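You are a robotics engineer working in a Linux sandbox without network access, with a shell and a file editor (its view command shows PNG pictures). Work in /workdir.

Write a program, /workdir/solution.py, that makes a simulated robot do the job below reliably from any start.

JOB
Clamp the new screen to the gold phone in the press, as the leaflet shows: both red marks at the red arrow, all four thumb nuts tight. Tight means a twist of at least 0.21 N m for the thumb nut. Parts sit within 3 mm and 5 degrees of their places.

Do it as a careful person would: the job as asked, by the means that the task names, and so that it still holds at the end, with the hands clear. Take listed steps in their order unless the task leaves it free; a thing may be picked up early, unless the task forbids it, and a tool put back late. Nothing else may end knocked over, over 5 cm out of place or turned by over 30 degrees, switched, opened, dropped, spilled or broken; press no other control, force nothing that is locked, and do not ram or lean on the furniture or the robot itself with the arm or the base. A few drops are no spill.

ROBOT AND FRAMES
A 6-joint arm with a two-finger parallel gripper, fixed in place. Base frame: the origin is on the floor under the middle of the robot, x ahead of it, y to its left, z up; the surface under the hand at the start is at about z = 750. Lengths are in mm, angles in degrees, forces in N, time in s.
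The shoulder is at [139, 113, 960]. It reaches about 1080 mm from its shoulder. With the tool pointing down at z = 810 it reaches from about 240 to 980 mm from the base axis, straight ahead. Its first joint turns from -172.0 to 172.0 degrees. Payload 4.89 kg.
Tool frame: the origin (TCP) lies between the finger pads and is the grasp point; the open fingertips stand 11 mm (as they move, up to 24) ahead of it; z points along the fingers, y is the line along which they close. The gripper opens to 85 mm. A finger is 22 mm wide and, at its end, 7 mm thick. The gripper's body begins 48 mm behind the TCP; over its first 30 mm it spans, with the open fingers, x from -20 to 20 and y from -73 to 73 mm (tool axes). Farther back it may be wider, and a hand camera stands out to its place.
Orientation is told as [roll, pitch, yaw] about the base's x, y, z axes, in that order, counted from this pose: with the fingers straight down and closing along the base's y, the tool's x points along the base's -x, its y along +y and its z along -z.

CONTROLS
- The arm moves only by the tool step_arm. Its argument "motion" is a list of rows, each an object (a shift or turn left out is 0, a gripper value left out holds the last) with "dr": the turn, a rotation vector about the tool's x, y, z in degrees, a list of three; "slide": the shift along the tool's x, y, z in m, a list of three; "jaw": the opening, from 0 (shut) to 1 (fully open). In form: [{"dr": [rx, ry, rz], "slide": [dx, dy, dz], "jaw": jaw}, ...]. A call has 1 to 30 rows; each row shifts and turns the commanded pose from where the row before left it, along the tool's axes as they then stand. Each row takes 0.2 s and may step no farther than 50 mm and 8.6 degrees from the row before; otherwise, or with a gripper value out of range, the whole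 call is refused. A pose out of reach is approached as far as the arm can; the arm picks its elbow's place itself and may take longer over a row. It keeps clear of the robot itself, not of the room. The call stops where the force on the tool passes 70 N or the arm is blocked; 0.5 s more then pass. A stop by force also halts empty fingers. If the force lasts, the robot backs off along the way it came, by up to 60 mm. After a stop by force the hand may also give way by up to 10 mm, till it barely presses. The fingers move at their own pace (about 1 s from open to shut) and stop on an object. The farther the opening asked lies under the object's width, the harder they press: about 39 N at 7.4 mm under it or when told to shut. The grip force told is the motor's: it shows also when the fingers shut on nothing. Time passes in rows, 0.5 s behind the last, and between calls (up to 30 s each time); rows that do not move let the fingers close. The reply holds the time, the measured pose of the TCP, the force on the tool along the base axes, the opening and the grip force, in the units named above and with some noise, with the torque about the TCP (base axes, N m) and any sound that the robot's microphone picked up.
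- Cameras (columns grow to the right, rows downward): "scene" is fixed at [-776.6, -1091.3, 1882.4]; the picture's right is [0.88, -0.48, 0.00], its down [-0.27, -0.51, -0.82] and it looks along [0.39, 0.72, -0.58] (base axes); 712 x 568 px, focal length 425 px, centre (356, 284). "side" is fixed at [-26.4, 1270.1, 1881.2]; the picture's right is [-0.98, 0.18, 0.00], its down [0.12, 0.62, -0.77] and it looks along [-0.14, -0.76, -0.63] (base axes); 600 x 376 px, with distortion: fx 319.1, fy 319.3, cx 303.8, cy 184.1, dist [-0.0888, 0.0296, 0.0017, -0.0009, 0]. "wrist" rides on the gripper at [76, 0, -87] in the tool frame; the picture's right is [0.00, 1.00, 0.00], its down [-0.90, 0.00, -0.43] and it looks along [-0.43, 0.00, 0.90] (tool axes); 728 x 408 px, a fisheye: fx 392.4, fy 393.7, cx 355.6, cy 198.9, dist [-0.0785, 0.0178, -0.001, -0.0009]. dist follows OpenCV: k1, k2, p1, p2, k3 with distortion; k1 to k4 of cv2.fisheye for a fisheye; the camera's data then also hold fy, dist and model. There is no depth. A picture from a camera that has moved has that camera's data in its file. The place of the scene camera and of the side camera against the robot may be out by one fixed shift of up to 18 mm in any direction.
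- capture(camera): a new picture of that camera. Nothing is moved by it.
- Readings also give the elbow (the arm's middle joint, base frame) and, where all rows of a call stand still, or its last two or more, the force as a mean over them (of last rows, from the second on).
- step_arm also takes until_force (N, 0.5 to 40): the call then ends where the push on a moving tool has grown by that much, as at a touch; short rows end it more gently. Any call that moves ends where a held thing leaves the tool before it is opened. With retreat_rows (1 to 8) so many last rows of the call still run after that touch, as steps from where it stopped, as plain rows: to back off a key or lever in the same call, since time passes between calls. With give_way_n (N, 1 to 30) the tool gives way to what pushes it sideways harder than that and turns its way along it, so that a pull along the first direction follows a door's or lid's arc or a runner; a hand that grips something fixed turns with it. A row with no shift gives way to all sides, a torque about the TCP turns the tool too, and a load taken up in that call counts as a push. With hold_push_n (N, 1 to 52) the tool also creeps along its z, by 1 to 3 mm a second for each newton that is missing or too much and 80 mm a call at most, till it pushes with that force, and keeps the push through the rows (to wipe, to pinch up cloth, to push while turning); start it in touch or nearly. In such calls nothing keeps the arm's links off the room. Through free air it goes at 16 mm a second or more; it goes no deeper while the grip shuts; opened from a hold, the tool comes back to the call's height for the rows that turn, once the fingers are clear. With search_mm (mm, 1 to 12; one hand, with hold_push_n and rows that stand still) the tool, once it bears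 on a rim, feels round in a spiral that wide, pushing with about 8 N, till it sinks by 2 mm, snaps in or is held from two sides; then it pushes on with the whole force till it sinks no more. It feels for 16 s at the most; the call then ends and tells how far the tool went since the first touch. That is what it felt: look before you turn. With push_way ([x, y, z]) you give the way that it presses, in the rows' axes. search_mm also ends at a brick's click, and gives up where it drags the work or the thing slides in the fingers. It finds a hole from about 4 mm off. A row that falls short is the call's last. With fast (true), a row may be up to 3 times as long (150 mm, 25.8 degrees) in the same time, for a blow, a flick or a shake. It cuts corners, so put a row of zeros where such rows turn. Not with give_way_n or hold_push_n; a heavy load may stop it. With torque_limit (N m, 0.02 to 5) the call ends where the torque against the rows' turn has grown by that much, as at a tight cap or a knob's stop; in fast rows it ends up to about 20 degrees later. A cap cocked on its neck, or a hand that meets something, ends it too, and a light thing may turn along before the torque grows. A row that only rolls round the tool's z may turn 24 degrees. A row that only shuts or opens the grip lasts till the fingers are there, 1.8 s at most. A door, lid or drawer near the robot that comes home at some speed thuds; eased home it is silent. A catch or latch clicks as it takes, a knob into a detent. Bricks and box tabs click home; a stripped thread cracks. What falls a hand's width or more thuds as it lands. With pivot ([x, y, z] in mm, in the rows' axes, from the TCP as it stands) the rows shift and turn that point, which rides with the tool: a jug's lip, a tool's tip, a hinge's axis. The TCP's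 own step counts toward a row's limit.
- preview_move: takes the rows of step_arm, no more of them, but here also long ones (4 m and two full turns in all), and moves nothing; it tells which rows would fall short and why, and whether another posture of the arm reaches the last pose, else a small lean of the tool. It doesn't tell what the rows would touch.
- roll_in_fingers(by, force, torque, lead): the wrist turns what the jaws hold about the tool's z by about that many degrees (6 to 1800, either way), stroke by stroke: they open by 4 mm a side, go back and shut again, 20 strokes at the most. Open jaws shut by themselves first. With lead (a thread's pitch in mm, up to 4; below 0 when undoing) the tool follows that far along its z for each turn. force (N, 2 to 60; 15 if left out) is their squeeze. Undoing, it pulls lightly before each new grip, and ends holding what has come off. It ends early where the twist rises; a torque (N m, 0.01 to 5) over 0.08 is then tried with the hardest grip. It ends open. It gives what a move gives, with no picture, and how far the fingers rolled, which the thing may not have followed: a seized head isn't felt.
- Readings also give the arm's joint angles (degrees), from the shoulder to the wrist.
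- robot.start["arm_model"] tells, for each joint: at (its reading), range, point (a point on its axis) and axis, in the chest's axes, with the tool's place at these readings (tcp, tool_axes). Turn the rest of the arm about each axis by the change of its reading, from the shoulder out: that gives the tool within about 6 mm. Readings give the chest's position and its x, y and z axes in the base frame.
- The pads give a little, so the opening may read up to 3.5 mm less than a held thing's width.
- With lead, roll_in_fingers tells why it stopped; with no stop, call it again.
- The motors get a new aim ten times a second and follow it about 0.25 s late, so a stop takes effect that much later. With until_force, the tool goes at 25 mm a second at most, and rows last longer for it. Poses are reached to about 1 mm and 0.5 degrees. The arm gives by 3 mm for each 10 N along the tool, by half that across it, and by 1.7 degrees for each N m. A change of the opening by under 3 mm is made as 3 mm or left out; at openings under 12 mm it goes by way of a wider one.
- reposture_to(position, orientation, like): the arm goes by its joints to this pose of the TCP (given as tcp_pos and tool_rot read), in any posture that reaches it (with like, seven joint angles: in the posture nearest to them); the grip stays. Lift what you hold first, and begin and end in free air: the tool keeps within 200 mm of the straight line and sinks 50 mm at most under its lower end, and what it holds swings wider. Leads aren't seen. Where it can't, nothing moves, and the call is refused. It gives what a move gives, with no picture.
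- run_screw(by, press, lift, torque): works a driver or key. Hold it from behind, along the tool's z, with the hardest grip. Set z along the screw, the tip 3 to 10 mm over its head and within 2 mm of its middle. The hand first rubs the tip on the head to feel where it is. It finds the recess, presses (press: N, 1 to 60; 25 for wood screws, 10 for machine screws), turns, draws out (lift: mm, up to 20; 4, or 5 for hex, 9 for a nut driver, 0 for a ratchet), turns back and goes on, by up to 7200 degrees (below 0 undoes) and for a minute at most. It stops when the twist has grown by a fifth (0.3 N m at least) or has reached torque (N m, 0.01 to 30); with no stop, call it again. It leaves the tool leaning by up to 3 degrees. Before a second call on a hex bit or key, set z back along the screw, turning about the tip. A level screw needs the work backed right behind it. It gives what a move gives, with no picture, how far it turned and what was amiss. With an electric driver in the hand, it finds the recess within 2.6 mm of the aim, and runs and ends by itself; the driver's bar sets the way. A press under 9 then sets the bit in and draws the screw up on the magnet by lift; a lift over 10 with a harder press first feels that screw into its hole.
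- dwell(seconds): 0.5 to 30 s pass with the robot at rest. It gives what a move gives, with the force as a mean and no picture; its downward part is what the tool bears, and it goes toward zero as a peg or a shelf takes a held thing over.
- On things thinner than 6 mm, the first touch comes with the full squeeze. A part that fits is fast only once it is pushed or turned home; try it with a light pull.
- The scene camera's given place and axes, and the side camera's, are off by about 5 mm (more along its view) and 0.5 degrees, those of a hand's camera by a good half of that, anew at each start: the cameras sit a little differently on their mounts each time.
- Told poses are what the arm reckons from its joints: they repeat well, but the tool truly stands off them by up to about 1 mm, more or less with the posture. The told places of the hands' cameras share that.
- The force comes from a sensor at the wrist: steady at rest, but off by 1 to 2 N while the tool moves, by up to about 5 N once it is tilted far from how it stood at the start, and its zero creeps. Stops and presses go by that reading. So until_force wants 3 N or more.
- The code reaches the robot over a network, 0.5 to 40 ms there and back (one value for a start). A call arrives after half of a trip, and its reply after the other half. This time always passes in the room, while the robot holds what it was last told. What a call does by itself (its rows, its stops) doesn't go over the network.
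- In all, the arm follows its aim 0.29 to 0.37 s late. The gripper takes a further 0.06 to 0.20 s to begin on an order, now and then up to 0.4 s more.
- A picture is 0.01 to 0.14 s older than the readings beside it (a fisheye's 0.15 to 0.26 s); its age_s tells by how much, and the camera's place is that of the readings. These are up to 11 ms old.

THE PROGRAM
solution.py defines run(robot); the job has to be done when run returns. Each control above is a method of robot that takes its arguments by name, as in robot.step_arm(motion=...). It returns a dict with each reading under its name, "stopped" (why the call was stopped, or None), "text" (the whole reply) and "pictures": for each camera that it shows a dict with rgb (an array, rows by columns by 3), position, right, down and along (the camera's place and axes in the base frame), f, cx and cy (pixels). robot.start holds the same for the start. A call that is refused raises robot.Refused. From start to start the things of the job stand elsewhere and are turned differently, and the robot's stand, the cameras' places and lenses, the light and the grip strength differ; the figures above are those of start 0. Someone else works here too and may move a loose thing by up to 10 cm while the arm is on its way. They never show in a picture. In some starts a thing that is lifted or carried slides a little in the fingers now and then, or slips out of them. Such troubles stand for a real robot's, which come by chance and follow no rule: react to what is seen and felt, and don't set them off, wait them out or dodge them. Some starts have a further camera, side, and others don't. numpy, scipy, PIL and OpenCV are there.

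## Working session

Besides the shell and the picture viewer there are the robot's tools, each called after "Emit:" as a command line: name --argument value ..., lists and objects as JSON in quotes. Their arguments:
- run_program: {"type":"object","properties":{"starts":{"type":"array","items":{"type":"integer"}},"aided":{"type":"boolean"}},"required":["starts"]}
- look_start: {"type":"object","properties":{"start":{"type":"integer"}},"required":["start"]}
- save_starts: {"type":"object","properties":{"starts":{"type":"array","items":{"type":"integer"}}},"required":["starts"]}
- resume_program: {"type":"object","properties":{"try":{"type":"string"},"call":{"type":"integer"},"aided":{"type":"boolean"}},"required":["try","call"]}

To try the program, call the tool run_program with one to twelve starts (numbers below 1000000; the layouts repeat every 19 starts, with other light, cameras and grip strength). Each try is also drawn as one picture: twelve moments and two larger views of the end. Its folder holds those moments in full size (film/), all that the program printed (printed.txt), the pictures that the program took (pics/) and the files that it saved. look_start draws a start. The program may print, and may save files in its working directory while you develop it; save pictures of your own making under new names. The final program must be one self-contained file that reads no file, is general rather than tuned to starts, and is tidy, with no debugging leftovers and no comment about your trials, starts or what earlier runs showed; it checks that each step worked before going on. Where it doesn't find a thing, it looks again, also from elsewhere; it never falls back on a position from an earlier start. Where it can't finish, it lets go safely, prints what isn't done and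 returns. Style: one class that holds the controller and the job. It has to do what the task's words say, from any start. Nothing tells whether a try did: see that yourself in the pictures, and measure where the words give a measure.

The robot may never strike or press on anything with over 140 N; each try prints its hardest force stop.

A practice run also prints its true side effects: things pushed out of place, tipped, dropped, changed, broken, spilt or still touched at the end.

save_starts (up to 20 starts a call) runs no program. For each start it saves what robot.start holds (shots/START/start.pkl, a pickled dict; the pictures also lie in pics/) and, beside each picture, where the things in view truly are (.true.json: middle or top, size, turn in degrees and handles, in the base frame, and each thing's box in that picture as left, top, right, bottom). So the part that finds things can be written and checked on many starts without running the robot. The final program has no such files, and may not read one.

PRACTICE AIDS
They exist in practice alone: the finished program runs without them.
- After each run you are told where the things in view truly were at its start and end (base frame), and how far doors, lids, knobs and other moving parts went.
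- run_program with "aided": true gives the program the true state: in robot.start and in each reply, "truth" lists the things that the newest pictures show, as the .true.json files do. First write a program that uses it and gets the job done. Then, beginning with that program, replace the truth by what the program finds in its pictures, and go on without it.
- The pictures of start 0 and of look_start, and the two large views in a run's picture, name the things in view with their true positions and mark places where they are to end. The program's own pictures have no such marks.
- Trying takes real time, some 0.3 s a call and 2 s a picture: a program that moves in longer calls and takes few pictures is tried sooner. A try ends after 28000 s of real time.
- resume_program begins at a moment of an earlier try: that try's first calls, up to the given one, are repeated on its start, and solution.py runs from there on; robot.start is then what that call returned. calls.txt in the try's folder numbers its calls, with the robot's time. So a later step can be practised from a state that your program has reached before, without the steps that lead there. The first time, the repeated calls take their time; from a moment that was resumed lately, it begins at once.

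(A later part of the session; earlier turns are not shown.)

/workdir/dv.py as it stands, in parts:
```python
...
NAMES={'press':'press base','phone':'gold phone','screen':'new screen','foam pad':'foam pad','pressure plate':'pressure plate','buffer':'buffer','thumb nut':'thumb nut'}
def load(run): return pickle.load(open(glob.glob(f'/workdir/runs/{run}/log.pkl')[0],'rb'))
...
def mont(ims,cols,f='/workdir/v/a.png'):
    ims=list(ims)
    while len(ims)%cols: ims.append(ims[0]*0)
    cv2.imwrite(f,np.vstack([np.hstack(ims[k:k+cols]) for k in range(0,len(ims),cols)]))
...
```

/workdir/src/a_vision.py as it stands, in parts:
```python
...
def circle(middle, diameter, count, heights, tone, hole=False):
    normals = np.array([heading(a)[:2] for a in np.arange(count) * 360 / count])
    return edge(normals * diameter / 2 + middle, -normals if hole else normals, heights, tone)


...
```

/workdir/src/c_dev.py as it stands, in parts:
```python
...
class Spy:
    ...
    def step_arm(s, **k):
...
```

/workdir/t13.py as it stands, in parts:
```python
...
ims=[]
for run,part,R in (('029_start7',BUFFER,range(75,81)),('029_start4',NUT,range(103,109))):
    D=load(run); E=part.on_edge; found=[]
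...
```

View /workdir/v/a.png

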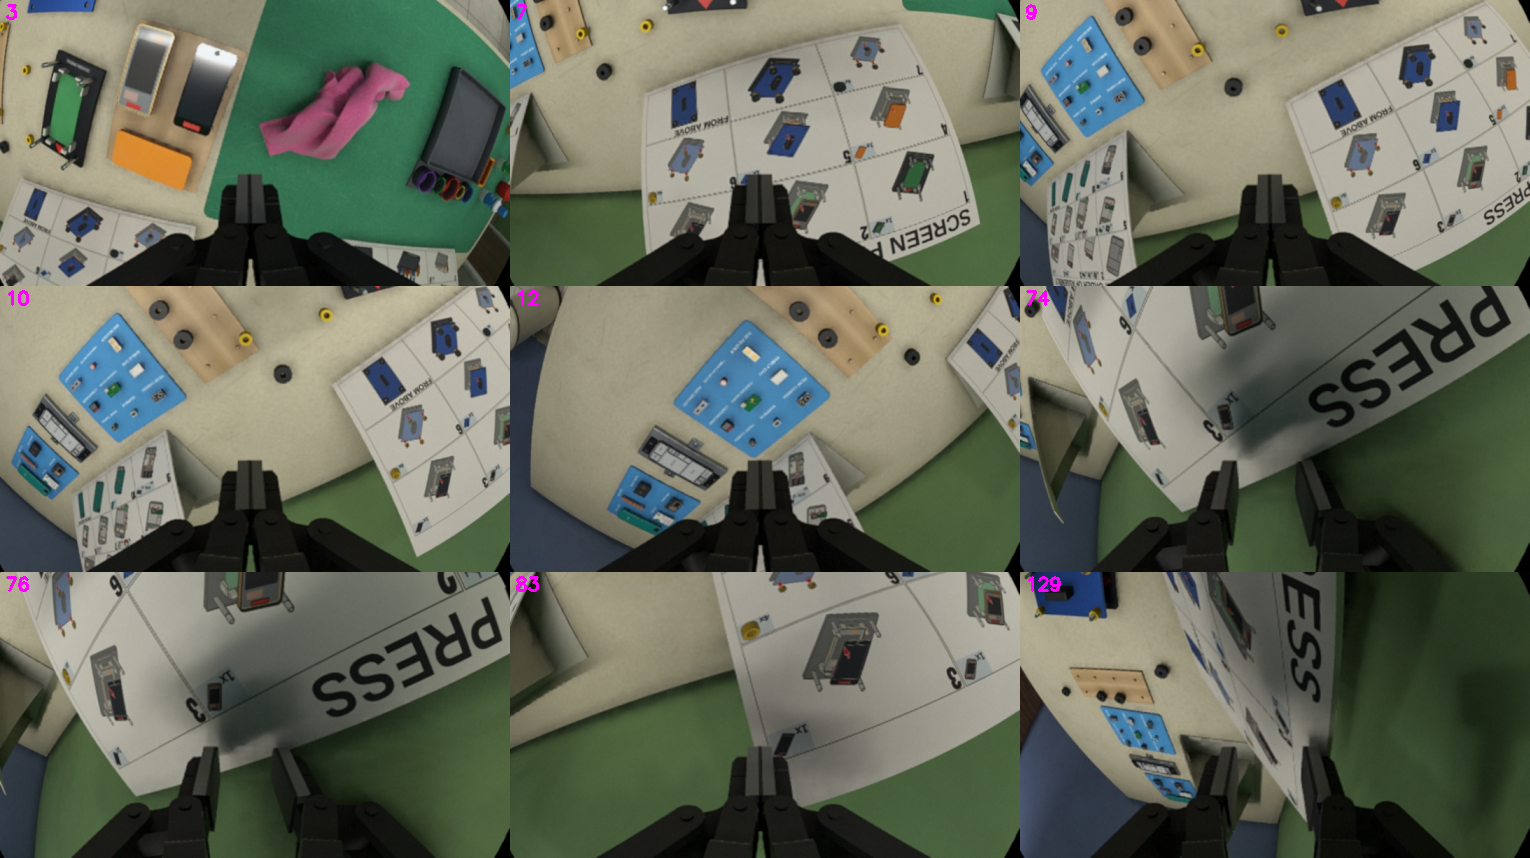

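View /workdir/runs/030_start10/film.png

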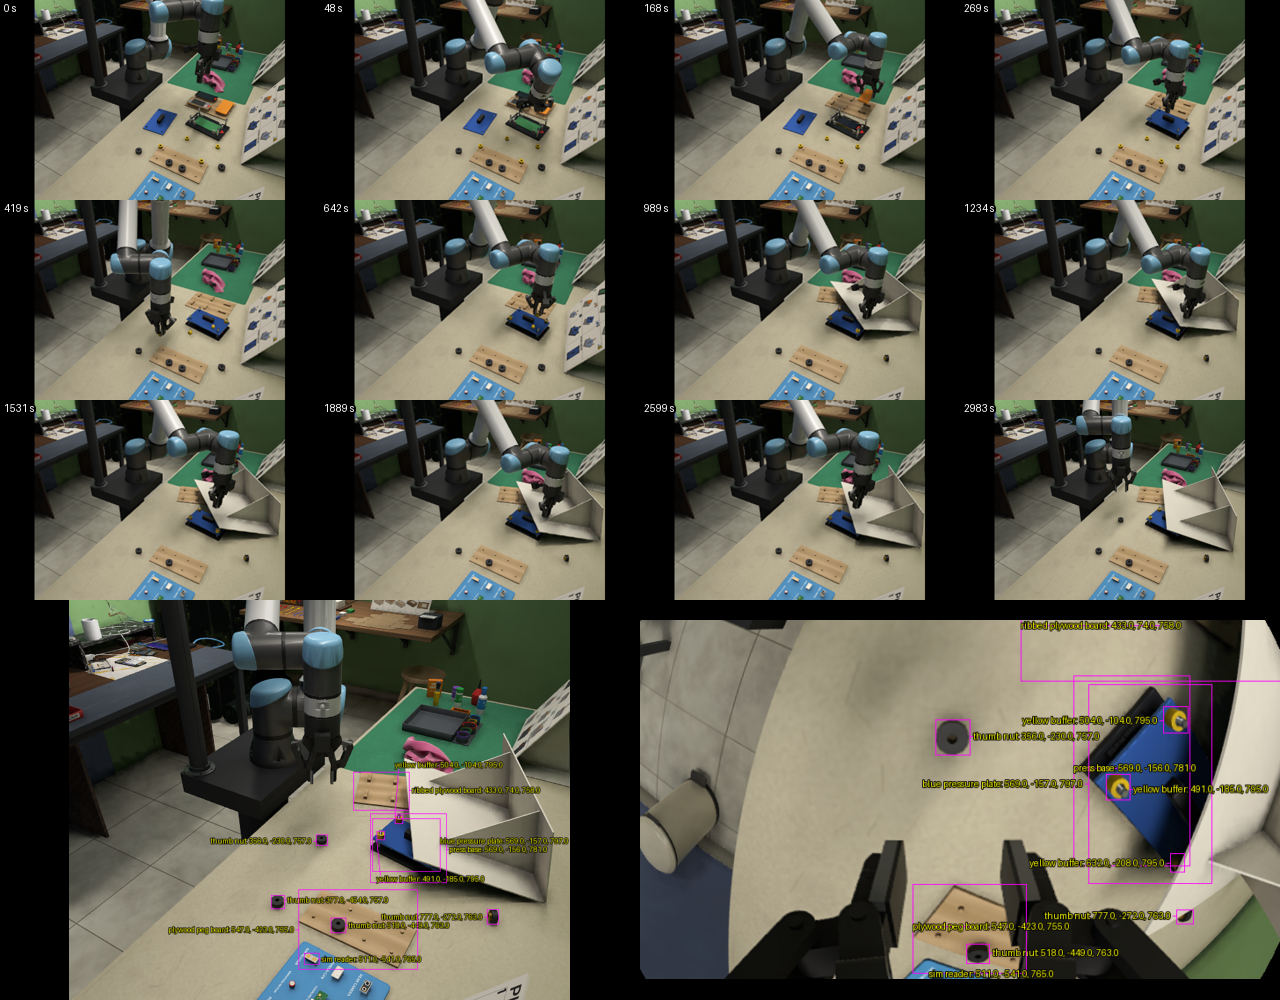

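```bash
cd /workdir; for r in 10 12 13 14; do echo == $r; grep -n -B7 -A3 "take.*False" runs/030_start$r/trace.txt | grep -Ev "refine|ring_grasp" | sed 's/  */ /g' | cut -c1-210 | head -44; done
```

```text
== 10
81- locate -> P<591.7 -51.2 759.5 y178.6 t13.8> TRUE[[590.0, -53.0] z[751.0, 775.0] y179 t14] #32
84- locate -> P<591.0 -52.2 759.0 y178.5 t14.0> TRUE[[590.0, -53.0] z[751.0, 775.0] y179 t14] #33
85- approach_flat -> (P<591.0 -52.2 759.0 y178.5 t14.0> view33 T<590.9 -57.1 779.0 y-1.5 t14.0>) 
86- feel (T<590.9 -57.1 779.0 y-1.5 t14.0>) -> False T<591.2 -58.2 782.3 y-1.4 t14.0> F[0.0, 0.0, 0.5]
87: take -> False 
90- locate -> P<591.0 -52.1 759.5 y178.5 t14.2> TRUE[[590.0, -53.0] z[751.0, 775.0] y179 t14] #34
91- approach_flat -> (P<591.0 -52.1 759.5 y178.5 t14.2> view34 T<590.8 -57.1 779.4 y-1.5 t14.2>) 
92- feel (T<590.8 -57.1 779.4 y-1.5 t14.2>) -> False T<591.6 -56.8 780.4 y-1.5 t14.3> F[0.6, 1.0, 0.6]
93: take -> False 
96- locate -> P<591.1 -51.8 759.5 y178.6 t14.4> TRUE[[590.0, -52.0] z[751.0, 775.0] y179 t14] #35
--
243- locate -> P<444.6 -388.8 756.2 y-0.0 t0.5> TRUE[[444.0, -388.0] z[756.0, 768.0] y-27 t0] #65
244- approach_ring -> (P<444.6 -388.8 756.2 y0.0 t0.0> view64 T<444.6 -388.8 786.3 y-90.0 t0.0>) 
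245- feel (T<444.6 -388.8 786.3 y-90.0 t0.0>) -> True T<444.4 -389.1 786.0 y-90.3 t0.1> F[-0.5, -0.7, 0.4]
246- move (T<444.5 -388.9 798.1 y-90.1 t0.1> 6) -> False T<444.2 -388.9 798.0 y-90.3 t0.1>stopped in row 2: the held thing left the tool; the commanded pose is now the measured one
248- check_grip -> False gap 14.4 f0 grip [ 0.21 0. 30.05] [0. 0.1 0. ] at P<444.2 -388.6 828.4 y-90.3 t0.1> TRUE[[444.0, -388.0] z[756.0, 768.0] y-24 t0] #66
249: take -> False 
250- > approach_ring (buffer P<444.6 -388.8 756.2 y0.0 t0.0> view64) t=404
--
352- locate -> P<361.3 -239.5 751.5 y93.6 t5.4> TRUE[[361.0, -239.0] z[750.0, 762.0] y97 t180] #95
354- locate -> P<361.4 -239.7 749.8 y93.6 t1.8> TRUE[[361.0, -239.0] z[750.0, 762.0] y97 t180] #96
355- approach_ring -> (P<361.4 -239.7 749.8 y0.0 t0.0> view95 T<361.4 -239.7 779.9 y-56.3 t0.0>) 
356- feel (T<361.4 -239.7 779.9 y-56.3 t0.0>) -> True T<360.8 -240.1 779.8 y-56.2 t0.2> F[-0.6, -0.6, -0.6]
357: take -> False 
358- > approach_ring (buffer P<361.4 -239.7 749.8 y0.0 t0.0> view95) t=559
--
363- locate -> P<360.7 -239.9 750.2 y-0.1 t1.2> TRUE[[360.0, -239.0] z[750.0, 762.0] y101 t180] #98
364- approach_ring -> (P<360.7 -239.9 750.2 y0.0 t0.0> view97 T<360.7 -239.9 780.3 y-60.0 t0.0>) 
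365- feel (T<360.7 -239.9 780.3 y-60.0 t0.0>) -> True T<361.2 -240.4 780.0 y-60.3 t0.1> F[-0.2, -0.6, 0.1]
366- move (T<361.0 -240.2 792.2 y-60.1 t0.1> 6) -> False T<360.7 -240.0 792.2 y-60.3 t0.4>stopped in row 2: the held thing left the tool; the commanded pose is now the measured one
368- check_grip -> False gap 14.4 f0 grip [ 0.79 -0. 30.22] [0. 0. 0.] at P<359.7 -239.5 828.4 y-60.3 t0.4> TRUE[[360.0, -239.0] z[750.0, 762.0] y97 t180] #99
369: take -> False 
370- > approach_ring (buffer P<360.7 -239.9 750.2 y0.0 t0.0> view97) t=577
== 12
== 13
48- locate -> P<522.2 -61.1 765.9 y8.2 t0.3> TRUE[[523.0, -61.0] z[766.0, 769.0] y8 t0] #26
49- approach_flat -> (P<522.2 -61.1 765.9 y8.2 t0.0> view26 T<522.2 -61.1 785.2 y8.2 t0.0>) 
50- feel (T<522.2 -61.1 785.2 y8.2 t0.0>) -> True T<522.3 -61.3 785.1 y8.3 t0.2> F[0.2, -0.4, 0.6]
51- move (T<522.1 -60.8 857.6 y8.3 t0.1> 25) -> False T<522.2 -60.7 857.6 y8.3 t0.4>stopped in row 3: the held thing left the tool; the commanded pose is now the measured one
53- check_grip -> False gap 51.2 f0 grip [-0.05 0. 19.23] [0. 0. 0.] at P<522.3 -60.8 838.3 y8.3 t0.4> TRUE[[522.0, -61.0] z[766.0, 769.0] y8 t0] #27
54: take -> False 
57- locate -> P<521.0 -60.8 766.1 y8.1 t0.5> TRUE[[522.0, -61.0] z[766.0, 769.0] y8 t0] #28
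--
290- locate -> P<573.1 -463.7 752.6 y0.0 t3.1> TRUE[[574.0, -465.0] z[750.0, 762.0] y-42 t0] #80
292- locate -> P<574.3 -464.0 749.6 y-0.0 t0.9> TRUE[[574.0, -465.0] z[750.0, 762.0] y-42 t0] #81
293- approach_ring -> (P<574.3 -464.0 749.6 y0.0 t0.0> view80 T<574.3 -464.0 779.7 y-50.0 t0.0>) 
294- feel (T<574.3 -464.0 779.7 y-50.0 t0.0>) -> True T<574.8 -463.9 779.4 y-50.0 t0.3> F[0.6, -0.4, 0.3]
295: take -> False 
296- > approach_ring (buffer P<574.3 -464.0 749.6 y0.0 t0.0> view80) t=503
--
301- locate -> P<574.5 -463.7 750.1 y0.0 t1.0> TRUE[[575.0, -464.0] z[750.0, 762.0] y-41 t0] #83
302- approach_ring -> (P<574.5 -463.7 750.1 y0.0 t0.0> view82 T<574.5 -463.7 780.2 y-50.0 t0.0>) 
303- feel (T<574.5 -463.7 780.2 y-50.0 t0.0>) -> True T<574.7 -463.9 780.4 y-50.0 t0.0> F[0.3, -0.6, 1.0]
304- move (T<574.6 -463.7 857.6 y-50.0 t0.1> 25) -> False T<574.8 -464.2 857.2 y-50.0 t0.1>stopped in row 3: the held thing left the tool; the commanded pose is now the measured one
306- check_grip -> False gap 13.3 f0 grip [ 0.21 -0. 30.38] [0. 0. 0.] at P<574.7 -464.1 827.0 y-50.0 t0.0> TRUE[[575.0, -464.0] z[750.0, 762.0] y-30 t0] #84
307: take -> False 
308- > approach_ring (buffer P<574.5 -463.7 750.1 y0.0 t0.0> view82) t=522
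--
368- locate -> P<611.5 -402.4 752.6 y0.1 t4.4> TRUE[[612.0, -404.0] z[750.0, 762.0] y-87 t0] #103
370- locate -> P<612.3 -403.5 749.1 y0.0 t0.9> TRUE[[612.0, -404.0] z[750.0, 762.0] y-87 t0] #104
371- approach_ring -> (P<612.3 -403.5 749.1 y0.0 t0.0> view103 T<612.3 -403.5 779.2 y-90.0 t0.0>) 
372- feel (T<612.3 -403.5 779.2 y-90.0 t0.0>) -> True T<613.0 -404.0 779.3 y-89.9 t0.3> F[-0.2, -0.3, 0.9]
373: take -> False 
374- > approach_ring (buffer P<612.3 -403.5 749.1 y0.0 t0.0> view103) t=628
== 14
208- locate -> P<775.9 -650.8 753.2 y0.2 t1.3> TRUE[[778.0, -651.0] z[750.0, 762.0] y173 t0] #57
210- locate -> P<779.2 -650.8 748.9 y0.0 t0.4> TRUE[[778.0, -651.0] z[750.0, 762.0] y173 t0] #58
211- approach_ring -> (P<779.2 -650.8 748.9 y0.0 t0.0> view57 T<773.3 -648.7 778.2 y-20.0 t15.0>) 
212- feel (T<773.3 -648.7 778.2 y-20.0 t15.0>) -> True T<773.6 -648.5 778.1 y-20.0 t15.0> F[1.6, -0.1, -0.3]
213: take -> False 
214- > approach_ring (buffer P<779.2 -650.8 748.9 y0.0 t0.0> view57) t=365
--
385- locate -> P<658.2 -496.7 754.1 y3.0 t27.4> TRUE[[656.0, -495.0] z[750.0, 762.0] y-82 t0] #109
387- locate -> P<655.2 -495.2 749.8 y0.0 t2.0> TRUE[[656.0, -495.0] z[750.0, 762.0] y-82 t0] #110
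388- approach_ring -> (P<655.2 -495.2 749.8 y0.0 t0.0> view109 T<655.2 -495.2 779.9 y-70.0 t0.0>) 
389- feel (T<655.2 -495.2 779.9 y-70.0 t0.0>) -> True T<655.7 -495.5 779.9 y-69.9 t0.2> F[0.2, 0.1, 0.4]
390: take -> False 
391- > approach_ring (buffer P<655.2 -495.2 749.8 y0.0 t0.0> view109) t=649
394- locate -> P<660.9 -495.9 750.7 y2.1 t27.4> TRUE[[656.0, -495.0] z[750.0, 762.0] y-83 t0] #111
396- locate -> P<655.8 -495.3 750.1 y3.0 t2.8> TRUE[[656.0, -495.0] z[750.0, 762.0] y-83 t0] #112
397- approach_ring -> (P<655.8 -495.3 750.1 y0.0 t0.0> view111 T<655.8 -495.3 780.2 y-50.0 t0.0>) 
398- feel (T<655.8 -495.3 780.2 y-50.0 t0.0>) -> True T<656.4 -495.7 779.7 y-50.3 t0.2> F[0.8, 0.5, 0.3]
399: take -> False 
400- > approach_ring (buffer P<655.8 -495.3 750.1 y0.0 t0.0> view111) t=666
```

```bash
cd /workdir; cat > t14.py <<'E'
from dv import *
import matplotlib; matplotlib.use('Agg'); import matplotlib.pyplot as plt
runs=['030_start10','030_start12','030_start13','030_start14','029_start0','029_start3','029_start4','029_start5','029_start6','029_start7','029_start8','029_start9']
fig,ax=plt.subplots(3,4,figsize=(16,12))
for a,r in zip(ax.flat,runs):
    D=load(r); c=D['cloud']; c=c[c[:,2]>700]
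    a.scatter(c[:,0],c[:,1],c=c[:,2],s=3,vmin=780,vmax=1050,cmap='jet'); a.plot(*D['press'][:2,3],'ks'); a.plot(139,113,'ko'); a.set_title(r); a.set_aspect('equal')
    for l in D['log'][:17]:
        for t in l['truth'] or []:
            if 'centre' in t and any(n in t['name'] for n in NAMES.values()): a.plot(*t['centre'][:2],'m+')
plt.tight_layout(); plt.savefig('v/b.png',dpi=85)
E
python t14.py 2>&1 | tail -3
```

```text
    import matplotlib; matplotlib.use('Agg'); import matplotlib.pyplot as plt
    ^^^^^^^^^^^^^^^^^
ModuleNotFoundError: No module named 'matplotlib'
```

```bash
cd /workdir; head -5 runs/030_start10/calls.txt | cut -c1-300; for r in 10 12 13 14; do grep -h "check_grip" runs/030_start$r/trace.txt | awk '{print $5,$6}' | sort | uniq -c | awk '$2>12 && $2<19 {printf "%s:%s x%s  ", $2,$3,$1} END {print ""}'; done; grep -h "check_grip" runs/029_start*/trace.txt | awk '{print $5,$6}' | sort | uniq -c | awk '$2>45 && $2<57 {printf "%s:%s x%s  ", $2,$3,$1} END {print ""}'
```

```text
1 0.9 s step_arm
2 2.7 s step_arm
3 4.6 s step_arm
4 5.6 s dwell
5 5.6 s capture
14.4:f0 x4  14.8:f0 x2  14.8:f4 x1  15.6:f2 x4  15.6:f3 x8  16.0:f4 x3  16.0:f5 x2  18.0:f28 x3  
14.4:f0 x2  14.8:f0 x2  15.6:f2 x3  15.6:f4 x1  16.0:f3 x1  16.0:f4 x3  16.4:f3 x4  16.4:f4 x6  17.9:f24 x4  
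13.3:f0 x1  14.0:f0 x1  14.4:f0 x1  14.8:f0 x1  15.2:f3 x1  15.2:f4 x3  15.2:f6 x1  15.2:f7 x2  15.6:f4 x1  15.6:f8 x1  16.0:f6 x3  17.6:f16 x2  17.6:f17 x1  17.9:f44 x3  
14.4:f0 x3  14.8:f0 x1  14.8:f5 x1  15.5:f3 x1  15.5:f4 x5  15.5:f5 x2  15.8:f4 x6  15.8:f5 x2  18.0:f11 x2  18.0:f12 x1  18.0:f39 x1  18.0:f40 x2  
50.4:f0 x1  51.1:f3 x3  51.1:f4 x3  51.2:f3 x3  51.2:f4 x3  51.3:f4 x7  51.3:f5 x3  51.4:f4 x3  54.2:f17 x1  54.2:f18 x3  54.2:f19 x2  54.3:f17 x3  54.3:f18 x2  54.4:f18 x4  54.4:f19 x2  54.8:f17 x3  54.9:f18 x3  54.9:f20 x3  
```

```bash
cd /workdir; cat > t14.py <<'E'
from dv import *
runs=['030_start10','030_start12','030_start13','030_start14','029_start0','029_start3','029_start4','029_start5','029_start6','029_start7','029_start8','029_start9']
ims=[]
for r in runs:
    D=load(r); c=D['cloud']; c=c[c[:,2]>700]; c=c[np.argsort(c[:,2])]
    im=np.full((400,380,3),255,np.uint8); P=lambda p:(int(190-(p[1]-0)/5),int(300-p[0]/5))
    col=cv2.applyColorMap(np.clip((c[:,2]-780)/270*255,0,255).astype(np.uint8)[:,None],cv2.COLORMAP_JET)[:,0]
    for p,k in zip(c,col): cv2.circle(im,P(p),1,tuple(int(x) for x in k),-1)
    cv2.circle(im,P(D['press'][:2,3]),6,(0,0,0),1); cv2.circle(im,P((139,113)),4,(0,0,0),-1); cv2.putText(im,r,(5,390),0,.5,(0,0,0))
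    for l in D['log'][:17]:
        for t in l['truth'] or []:
            if 'centre' in t and any(n in t['name'] for n in NAMES.values()): cv2.circle(im,P(t['centre']),2,(255,0,255),-1)
    im[:,-1]=0; im[-1]=0; ims.append(im)
mont(ims,4,'v/b.png')
E
python t14.py 2>&1 | tail -3
```

```text
(no output)
```

View /workdir/v/b.png

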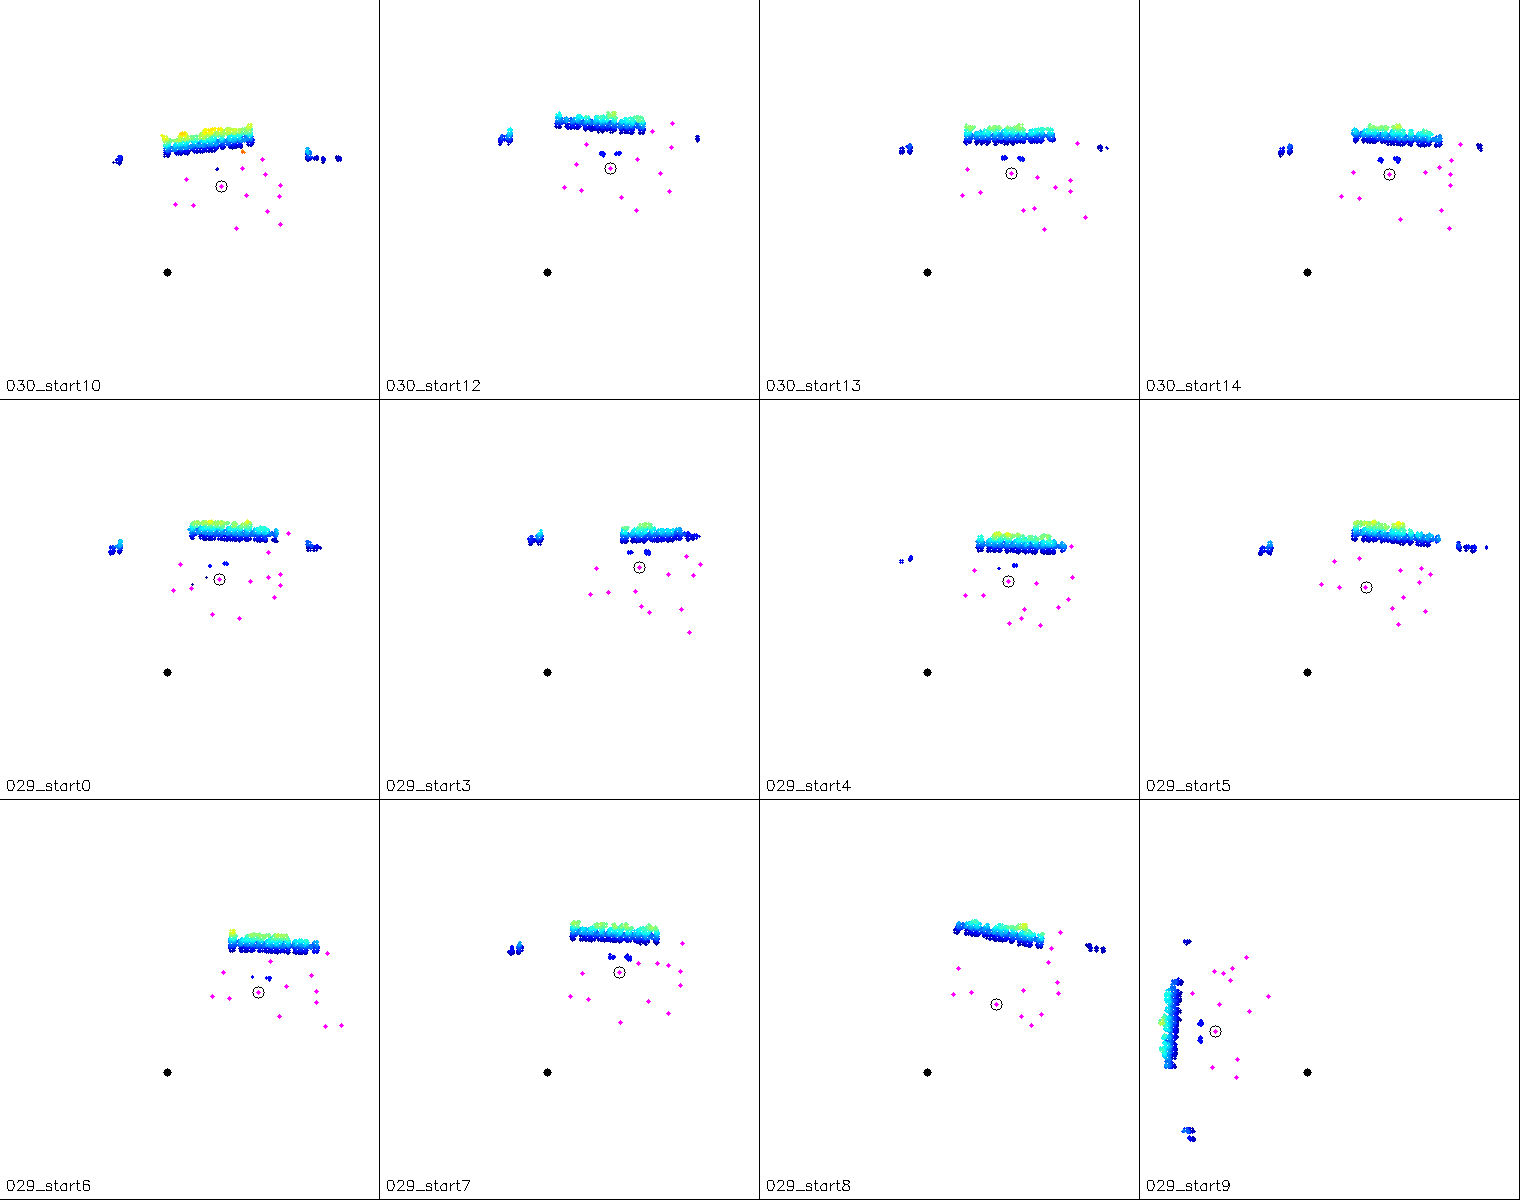

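```bash
cd /workdir; grep -n "squeeze=" src/*.py runs/029_start0/solution.py runs/026*/solution.py | grep -i "17.7" | cut -c1-200; awk '$2>636 && $2<652' runs/030_start14/calls.txt; cat mkstate.py | head -30
```

```text
src/a_vision.py:183:    width=17.7, opening=32, squeeze=14.5, tips=6, soft=True, seat=39.1, hover=68, beyond=-4, push=8, play=14)
runs/029_start0/solution.py:156:    width=17.7, opening=32, squeeze=13, tips=6, soft=True, seat=39.1, hover=68, play=4)
470 636.8 s step_arm
471 637.7 s step_arm
472 638.7 s dwell
473 638.7 s capture
474 639.8 s step_arm
475 642.7 s step_arm
476 644.7 s step_arm
477 645.8 s step_arm
478 646.9 s step_arm
479 647.8 s step_arm
480 649.3 s step_arm
481 651.0 s step_arm
import sys
from dv import *
D=load(sys.argv[1])
print("def restore(job):")
for k in ('mount','press','studs','bias'): print(f"    job.{k} = np.array({np.asarray(D[k]).tolist()})")
print(f"    job.level = {D['level']}; job.marker = (PLATE_RIM, np.array({D['marker'].tolist()}))")
print(f"    job.homes = {{k: np.array(v) for k, v in {({k:v.tolist() for k,v in D.get('homes',{}).items()})}.items()}}")
print("    job.note(job.robot.dwell(seconds=0.5)); job.aim = job.tool")
```

```bash
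cd /workdir; cat > solution.py <<'E'
def run(robot):
    for order in (14.5, 14.5, 14.5, 14, 14, 13.5, 13.5, 13, 13, 12.5, 12.5):
        r = robot.step_arm(motion=[{'jaw': order / 85}]); a = (r['finger_gap'], r['grasp_force'])
        r = robot.dwell(seconds=0.5); b = (r['finger_gap'], r['grasp_force'])
        r = robot.dwell(seconds=1); c = (r['finger_gap'], r['grasp_force'])
        print(order, a, b, c)
        robot.step_arm(motion=[{'jaw': 32 / 85}])
E
```

```text
(no output)
```

Emit:
resume_program --try "030_start14" --call 479

```text
start 14: the program ran to its end; ended at 703 s after 44 calls; force stops 0; side effects: none; picture: runs/031_start14/film.png
truly, at the start (base frame, mm): press base middle [629.0, -296.0, 781.0], turned -87.0 degrees; gold phone body middle [508.0, -148.0, 770.0], turned -95.0 degrees; new screen middle [516.0, -58.0, 767.0], turned -95.0 degrees; orange foam pad middle [636.0, -115.0, 770.0], turned -5.0 degrees; blue pressure plate middle [401.0, -353.0, 764.0], turned -108.0 degrees; yellow buffer middle [778.0, -651.0, 756.0], turned 83.0 degrees; yellow buffer middle [356.0, -599.0, 756.0], turned -45.0 degrees; yellow buffer middle [638.0, -479.0, 756.0], turned -129.0 degrees; yellow buffer middle [663.0, -546.0, 762.0], turned -177.0 degrees; thumb nut middle [450.0, -558.0, 757.0], turned -37.0 degrees; thumb nut middle [573.0, -604.0, 763.0], turned -90.0 degrees; thumb nut middle [630.0, -604.0, 763.0], turned -90.0 degrees; thumb nut middle [698.0, -607.0, 764.0], turned -123.0 degrees; ribbed plywood board middle [559.0, -107.0, 758.0], turned -95.0 degrees; pink cloth middle [495.0, 108.0, 772.0], its own corners [[453.0, 208.0, 751.0], [455.0, 122.0, 751.0], [557.0, 8.0, 751.0], [561.0, 138.0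, 751.0]], 24% lying open; press leaflet middle [868.0, -339.0, 883.0], turned -94.0 degrees
truly, at the end (base frame, mm): press base middle [629.0, -296.0, 781.0], turned -87.0 degrees; gold phone body middle [629.0, -296.0, 770.0], turned -87.0 degrees; new screen middle [629.0, -296.0, 774.0], turned -87.0 degrees; orange foam pad middle [629.0, -296.0, 779.0], turned 93.0 degrees; blue pressure plate middle [628.0, -296.0, 797.0], turned -87.0 degrees; yellow buffer middle [559.0, -341.0, 795.0], turned -106.0 degrees; yellow buffer middle [703.0, -334.0, 795.0], turned 149.0 degrees; yellow buffer middle [698.0, -251.0, 795.0], turned 141.0 degrees; yellow buffer middle [656.0, -495.0, 756.0], turned -173.0 degrees; thumb nut middle [450.0, -558.0, 757.0], turned -37.0 degrees; thumb nut middle [574.0, -599.0, 763.0], turned -92.0 degrees; thumb nut middle [631.0, -601.0, 763.0], turned -92.0 degrees; thumb nut middle [700.0, -605.0, 764.0], turned -125.0 degrees; plywood peg board middle [604.0, -573.0, 755.0], turned -92.0 degrees; rear camera middle [673.0, -695.0, 766.0], turned -92.0 degrees; shield can middle [617.0, -693.0, 764.0], turned -92.0 degrees
14.5 (14.8, 0.0) (14.8, 0.1) (14.8, 0.1)
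14.5 (14.8, 0.0) (14.8, 0.0) (14.8, 0.1)
14.5 (14.8, 0.1) (14.8, 0.1) (14.8, 0.0)
14 (14.0, 0.1) (14.0, 0.1) (14.0, 0.1)
14 (14.0, 0.0) (14.0, 0.0) (14.0, 0.1)
13.5 (14.0, 0.0) (14.0, 0.0) (14.0, 0.0)
13.5 (14.0, 0.1) (14.0, 0.1) (14.0, 0.1)
13 (13.0, 0.2) (13.0, 0.1) (13.0, 0.0)
13 (13.0, 0.0) (13.0, 0.1) (13.0, 0.1)
12.5 (13.0, 0.1) (13.0, 0.0) (13.0, 0.0)
12.5 (13.0, 0.0) (13.0, 0.0) (13.0, 0.2)
```

Emit:
resume_program --try "030_start14" --call 475

```text
start 14: the program ran to its end; ended at 700 s after 44 calls; force stops 0; side effects: none; picture: runs/032_start14/film.png
truly, at the start (base frame, mm): press base middle [629.0, -296.0, 781.0], turned -87.0 degrees; gold phone body middle [508.0, -148.0, 770.0], turned -95.0 degrees; new screen middle [516.0, -58.0, 767.0], turned -95.0 degrees; orange foam pad middle [636.0, -115.0, 770.0], turned -5.0 degrees; blue pressure plate middle [401.0, -353.0, 764.0], turned -108.0 degrees; yellow buffer middle [778.0, -651.0, 756.0], turned 83.0 degrees; yellow buffer middle [356.0, -599.0, 756.0], turned -45.0 degrees; yellow buffer middle [638.0, -479.0, 756.0], turned -129.0 degrees; yellow buffer middle [663.0, -546.0, 762.0], turned -177.0 degrees; thumb nut middle [450.0, -558.0, 757.0], turned -37.0 degrees; thumb nut middle [573.0, -604.0, 763.0], turned -90.0 degrees; thumb nut middle [630.0, -604.0, 763.0], turned -90.0 degrees; thumb nut middle [698.0, -607.0, 764.0], turned -123.0 degrees; ribbed plywood board middle [559.0, -107.0, 758.0], turned -95.0 degrees; pink cloth middle [495.0, 108.0, 772.0], its own corners [[453.0, 208.0, 751.0], [455.0, 122.0, 751.0], [557.0, 8.0, 751.0], [561.0, 138.0, 751.0]], 24% lying open; press leaflet middle [868.0, -339.0, 883.0], turned -94.0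 degrees
truly, at the end (base frame, mm): press base middle [629.0, -296.0, 781.0], turned -87.0 degrees; gold phone body middle [629.0, -296.0, 770.0], turned -87.0 degrees; new screen middle [629.0, -296.0, 774.0], turned -87.0 degrees; orange foam pad middle [629.0, -296.0, 779.0], turned 93.0 degrees; blue pressure plate middle [628.0, -296.0, 797.0], turned -87.0 degrees; yellow buffer middle [559.0, -341.0, 795.0], turned -106.0 degrees; yellow buffer middle [657.0, -494.0, 756.0], turned 178.0 degrees; thumb nut middle [450.0, -558.0, 757.0], turned -37.0 degrees; thumb nut middle [574.0, -599.0, 763.0], turned -92.0 degrees; thumb nut middle [631.0, -601.0, 763.0], turned -92.0 degrees; thumb nut middle [700.0, -605.0, 764.0], turned -125.0 degrees; plywood peg board middle [604.0, -573.0, 755.0], turned -92.0 degrees; rear camera middle [673.0, -695.0, 766.0], turned -92.0 degrees; shield can middle [617.0, -693.0, 764.0], turned -92.0 degrees; sim reader middle [561.0, -691.0, 765.0], turned -92.0 degrees; press leaflet middle [868.0, -339.0, 883.0], turned -94.0 degrees
14.5 (16.9, 0.1) (15.5, 5.3) (15.5, 5.0)
14.5 (15.5, 4.3) (15.5, 4.4) (15.5, 4.2)
14.5 (15.5, 4.2) (15.5, 4.2) (15.5, 3.8)
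14 (15.1, 5.2) (15.1, 5.0) (15.1, 5.1)
14 (15.1, 4.0) (15.1, 4.2) (15.1, 4.6)
13.5 (14.8, 5.0) (14.8, 5.7) (14.8, 5.1)
13.5 (14.8, 4.6) (14.8, 4.7) (14.8, 4.6)
13 (14.4, 5.9) (14.4, 5.7) (14.4, 5.7)
13 (14.8, 4.5) (14.8, 4.7) (14.8, 5.2)
12.5 (14.4, 6.5) (14.4, 6.2) (14.4, 6.1)
12.5 (14.0, 7.5) (14.0, 7.6) (14.0, 7.1)
```

```bash
cd /workdir; python dv.py 030_start14 3 0.7 190 191 192 201 202 203 225 226 227; grep -n "#19[0-2]\b\|#20[1-3]\b" -B4 -A1 runs/030_start14/trace.txt | sed 's/  */ /g' | cut -c1-200 | head -60
```

```text
706- ring_grasp -> T<625.8 -380.0 780.7 y-90.0 t25.0> 
707- . refine thumb nut sup 0.87 seen 1.00 sc 0.74 P<626.0 -370.3 753.4 y0.0 t4.1>
708- locate -> P<626.0 -370.3 753.4 y0.0 t4.1> TRUE[[627.0, -370.0] z[750.0, 765.0] y-50 t0] #189
709- . refine thumb nut sup 0.72 seen 1.00 sc 0.61 P<625.2 -370.4 753.0 y-1.7 t3.4>
710: locate -> None TRUE[[627.0, -370.0] z[750.0, 765.0] y-50 t0] #190
711- approach_ring -> None 
712- . refine thumb nut sup 0.58 seen 1.00 sc 0.48 P<626.0 -369.6 754.6 y10.7 t1.5>
713- . refine thumb nut sup 0.14 seen 1.00 sc 0.39 P<615.3 -359.8 768.9 y-26.9 t5.5>
714- . refine thumb nut sup 0.24 seen 1.00 sc 0.37 P<620.7 -357.5 775.3 y-141.4 t1.2>
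715: locate -> None TRUE[[627.0, -370.0] z[750.0, 765.0] y-50 t0] #192
716- approach_fallen (thumb nut P<624.8 -370.9 753.2 y0.0 t0.0>) -> None 
--
739- ring_grasp -> T<626.1 -380.0 779.6 y-90.0 t25.0> 
740- . refine thumb nut sup 0.91 seen 1.00 sc 0.74 P<626.2 -370.0 752.2 y-2.0 t2.6>
741- locate -> P<626.2 -370.0 752.2 y-2.0 t2.6> TRUE[[627.0, -370.0] z[750.0, 765.0] y-50 t0] #200
742- . refine thumb nut sup 0.77 seen 1.00 sc 0.58 P<626.3 -370.0 752.2 y-1.1 t2.4>
743: locate -> None TRUE[[627.0, -370.0] z[750.0, 765.0] y-50 t0] #201
744- approach_ring -> None 
745- . refine thumb nut sup 0.81 seen 1.00 sc 0.86 P<630.3 -478.2 749.7 y-29.1 t4.6>
746: locate -> (thumb nut P<630.3 -478.2 749.7 y-29.1 t4.6>) TRUE[[631.0, -477.0] z[745.0, 781.0] y-29 t90] #203
747- ring_grasp -> None 
```

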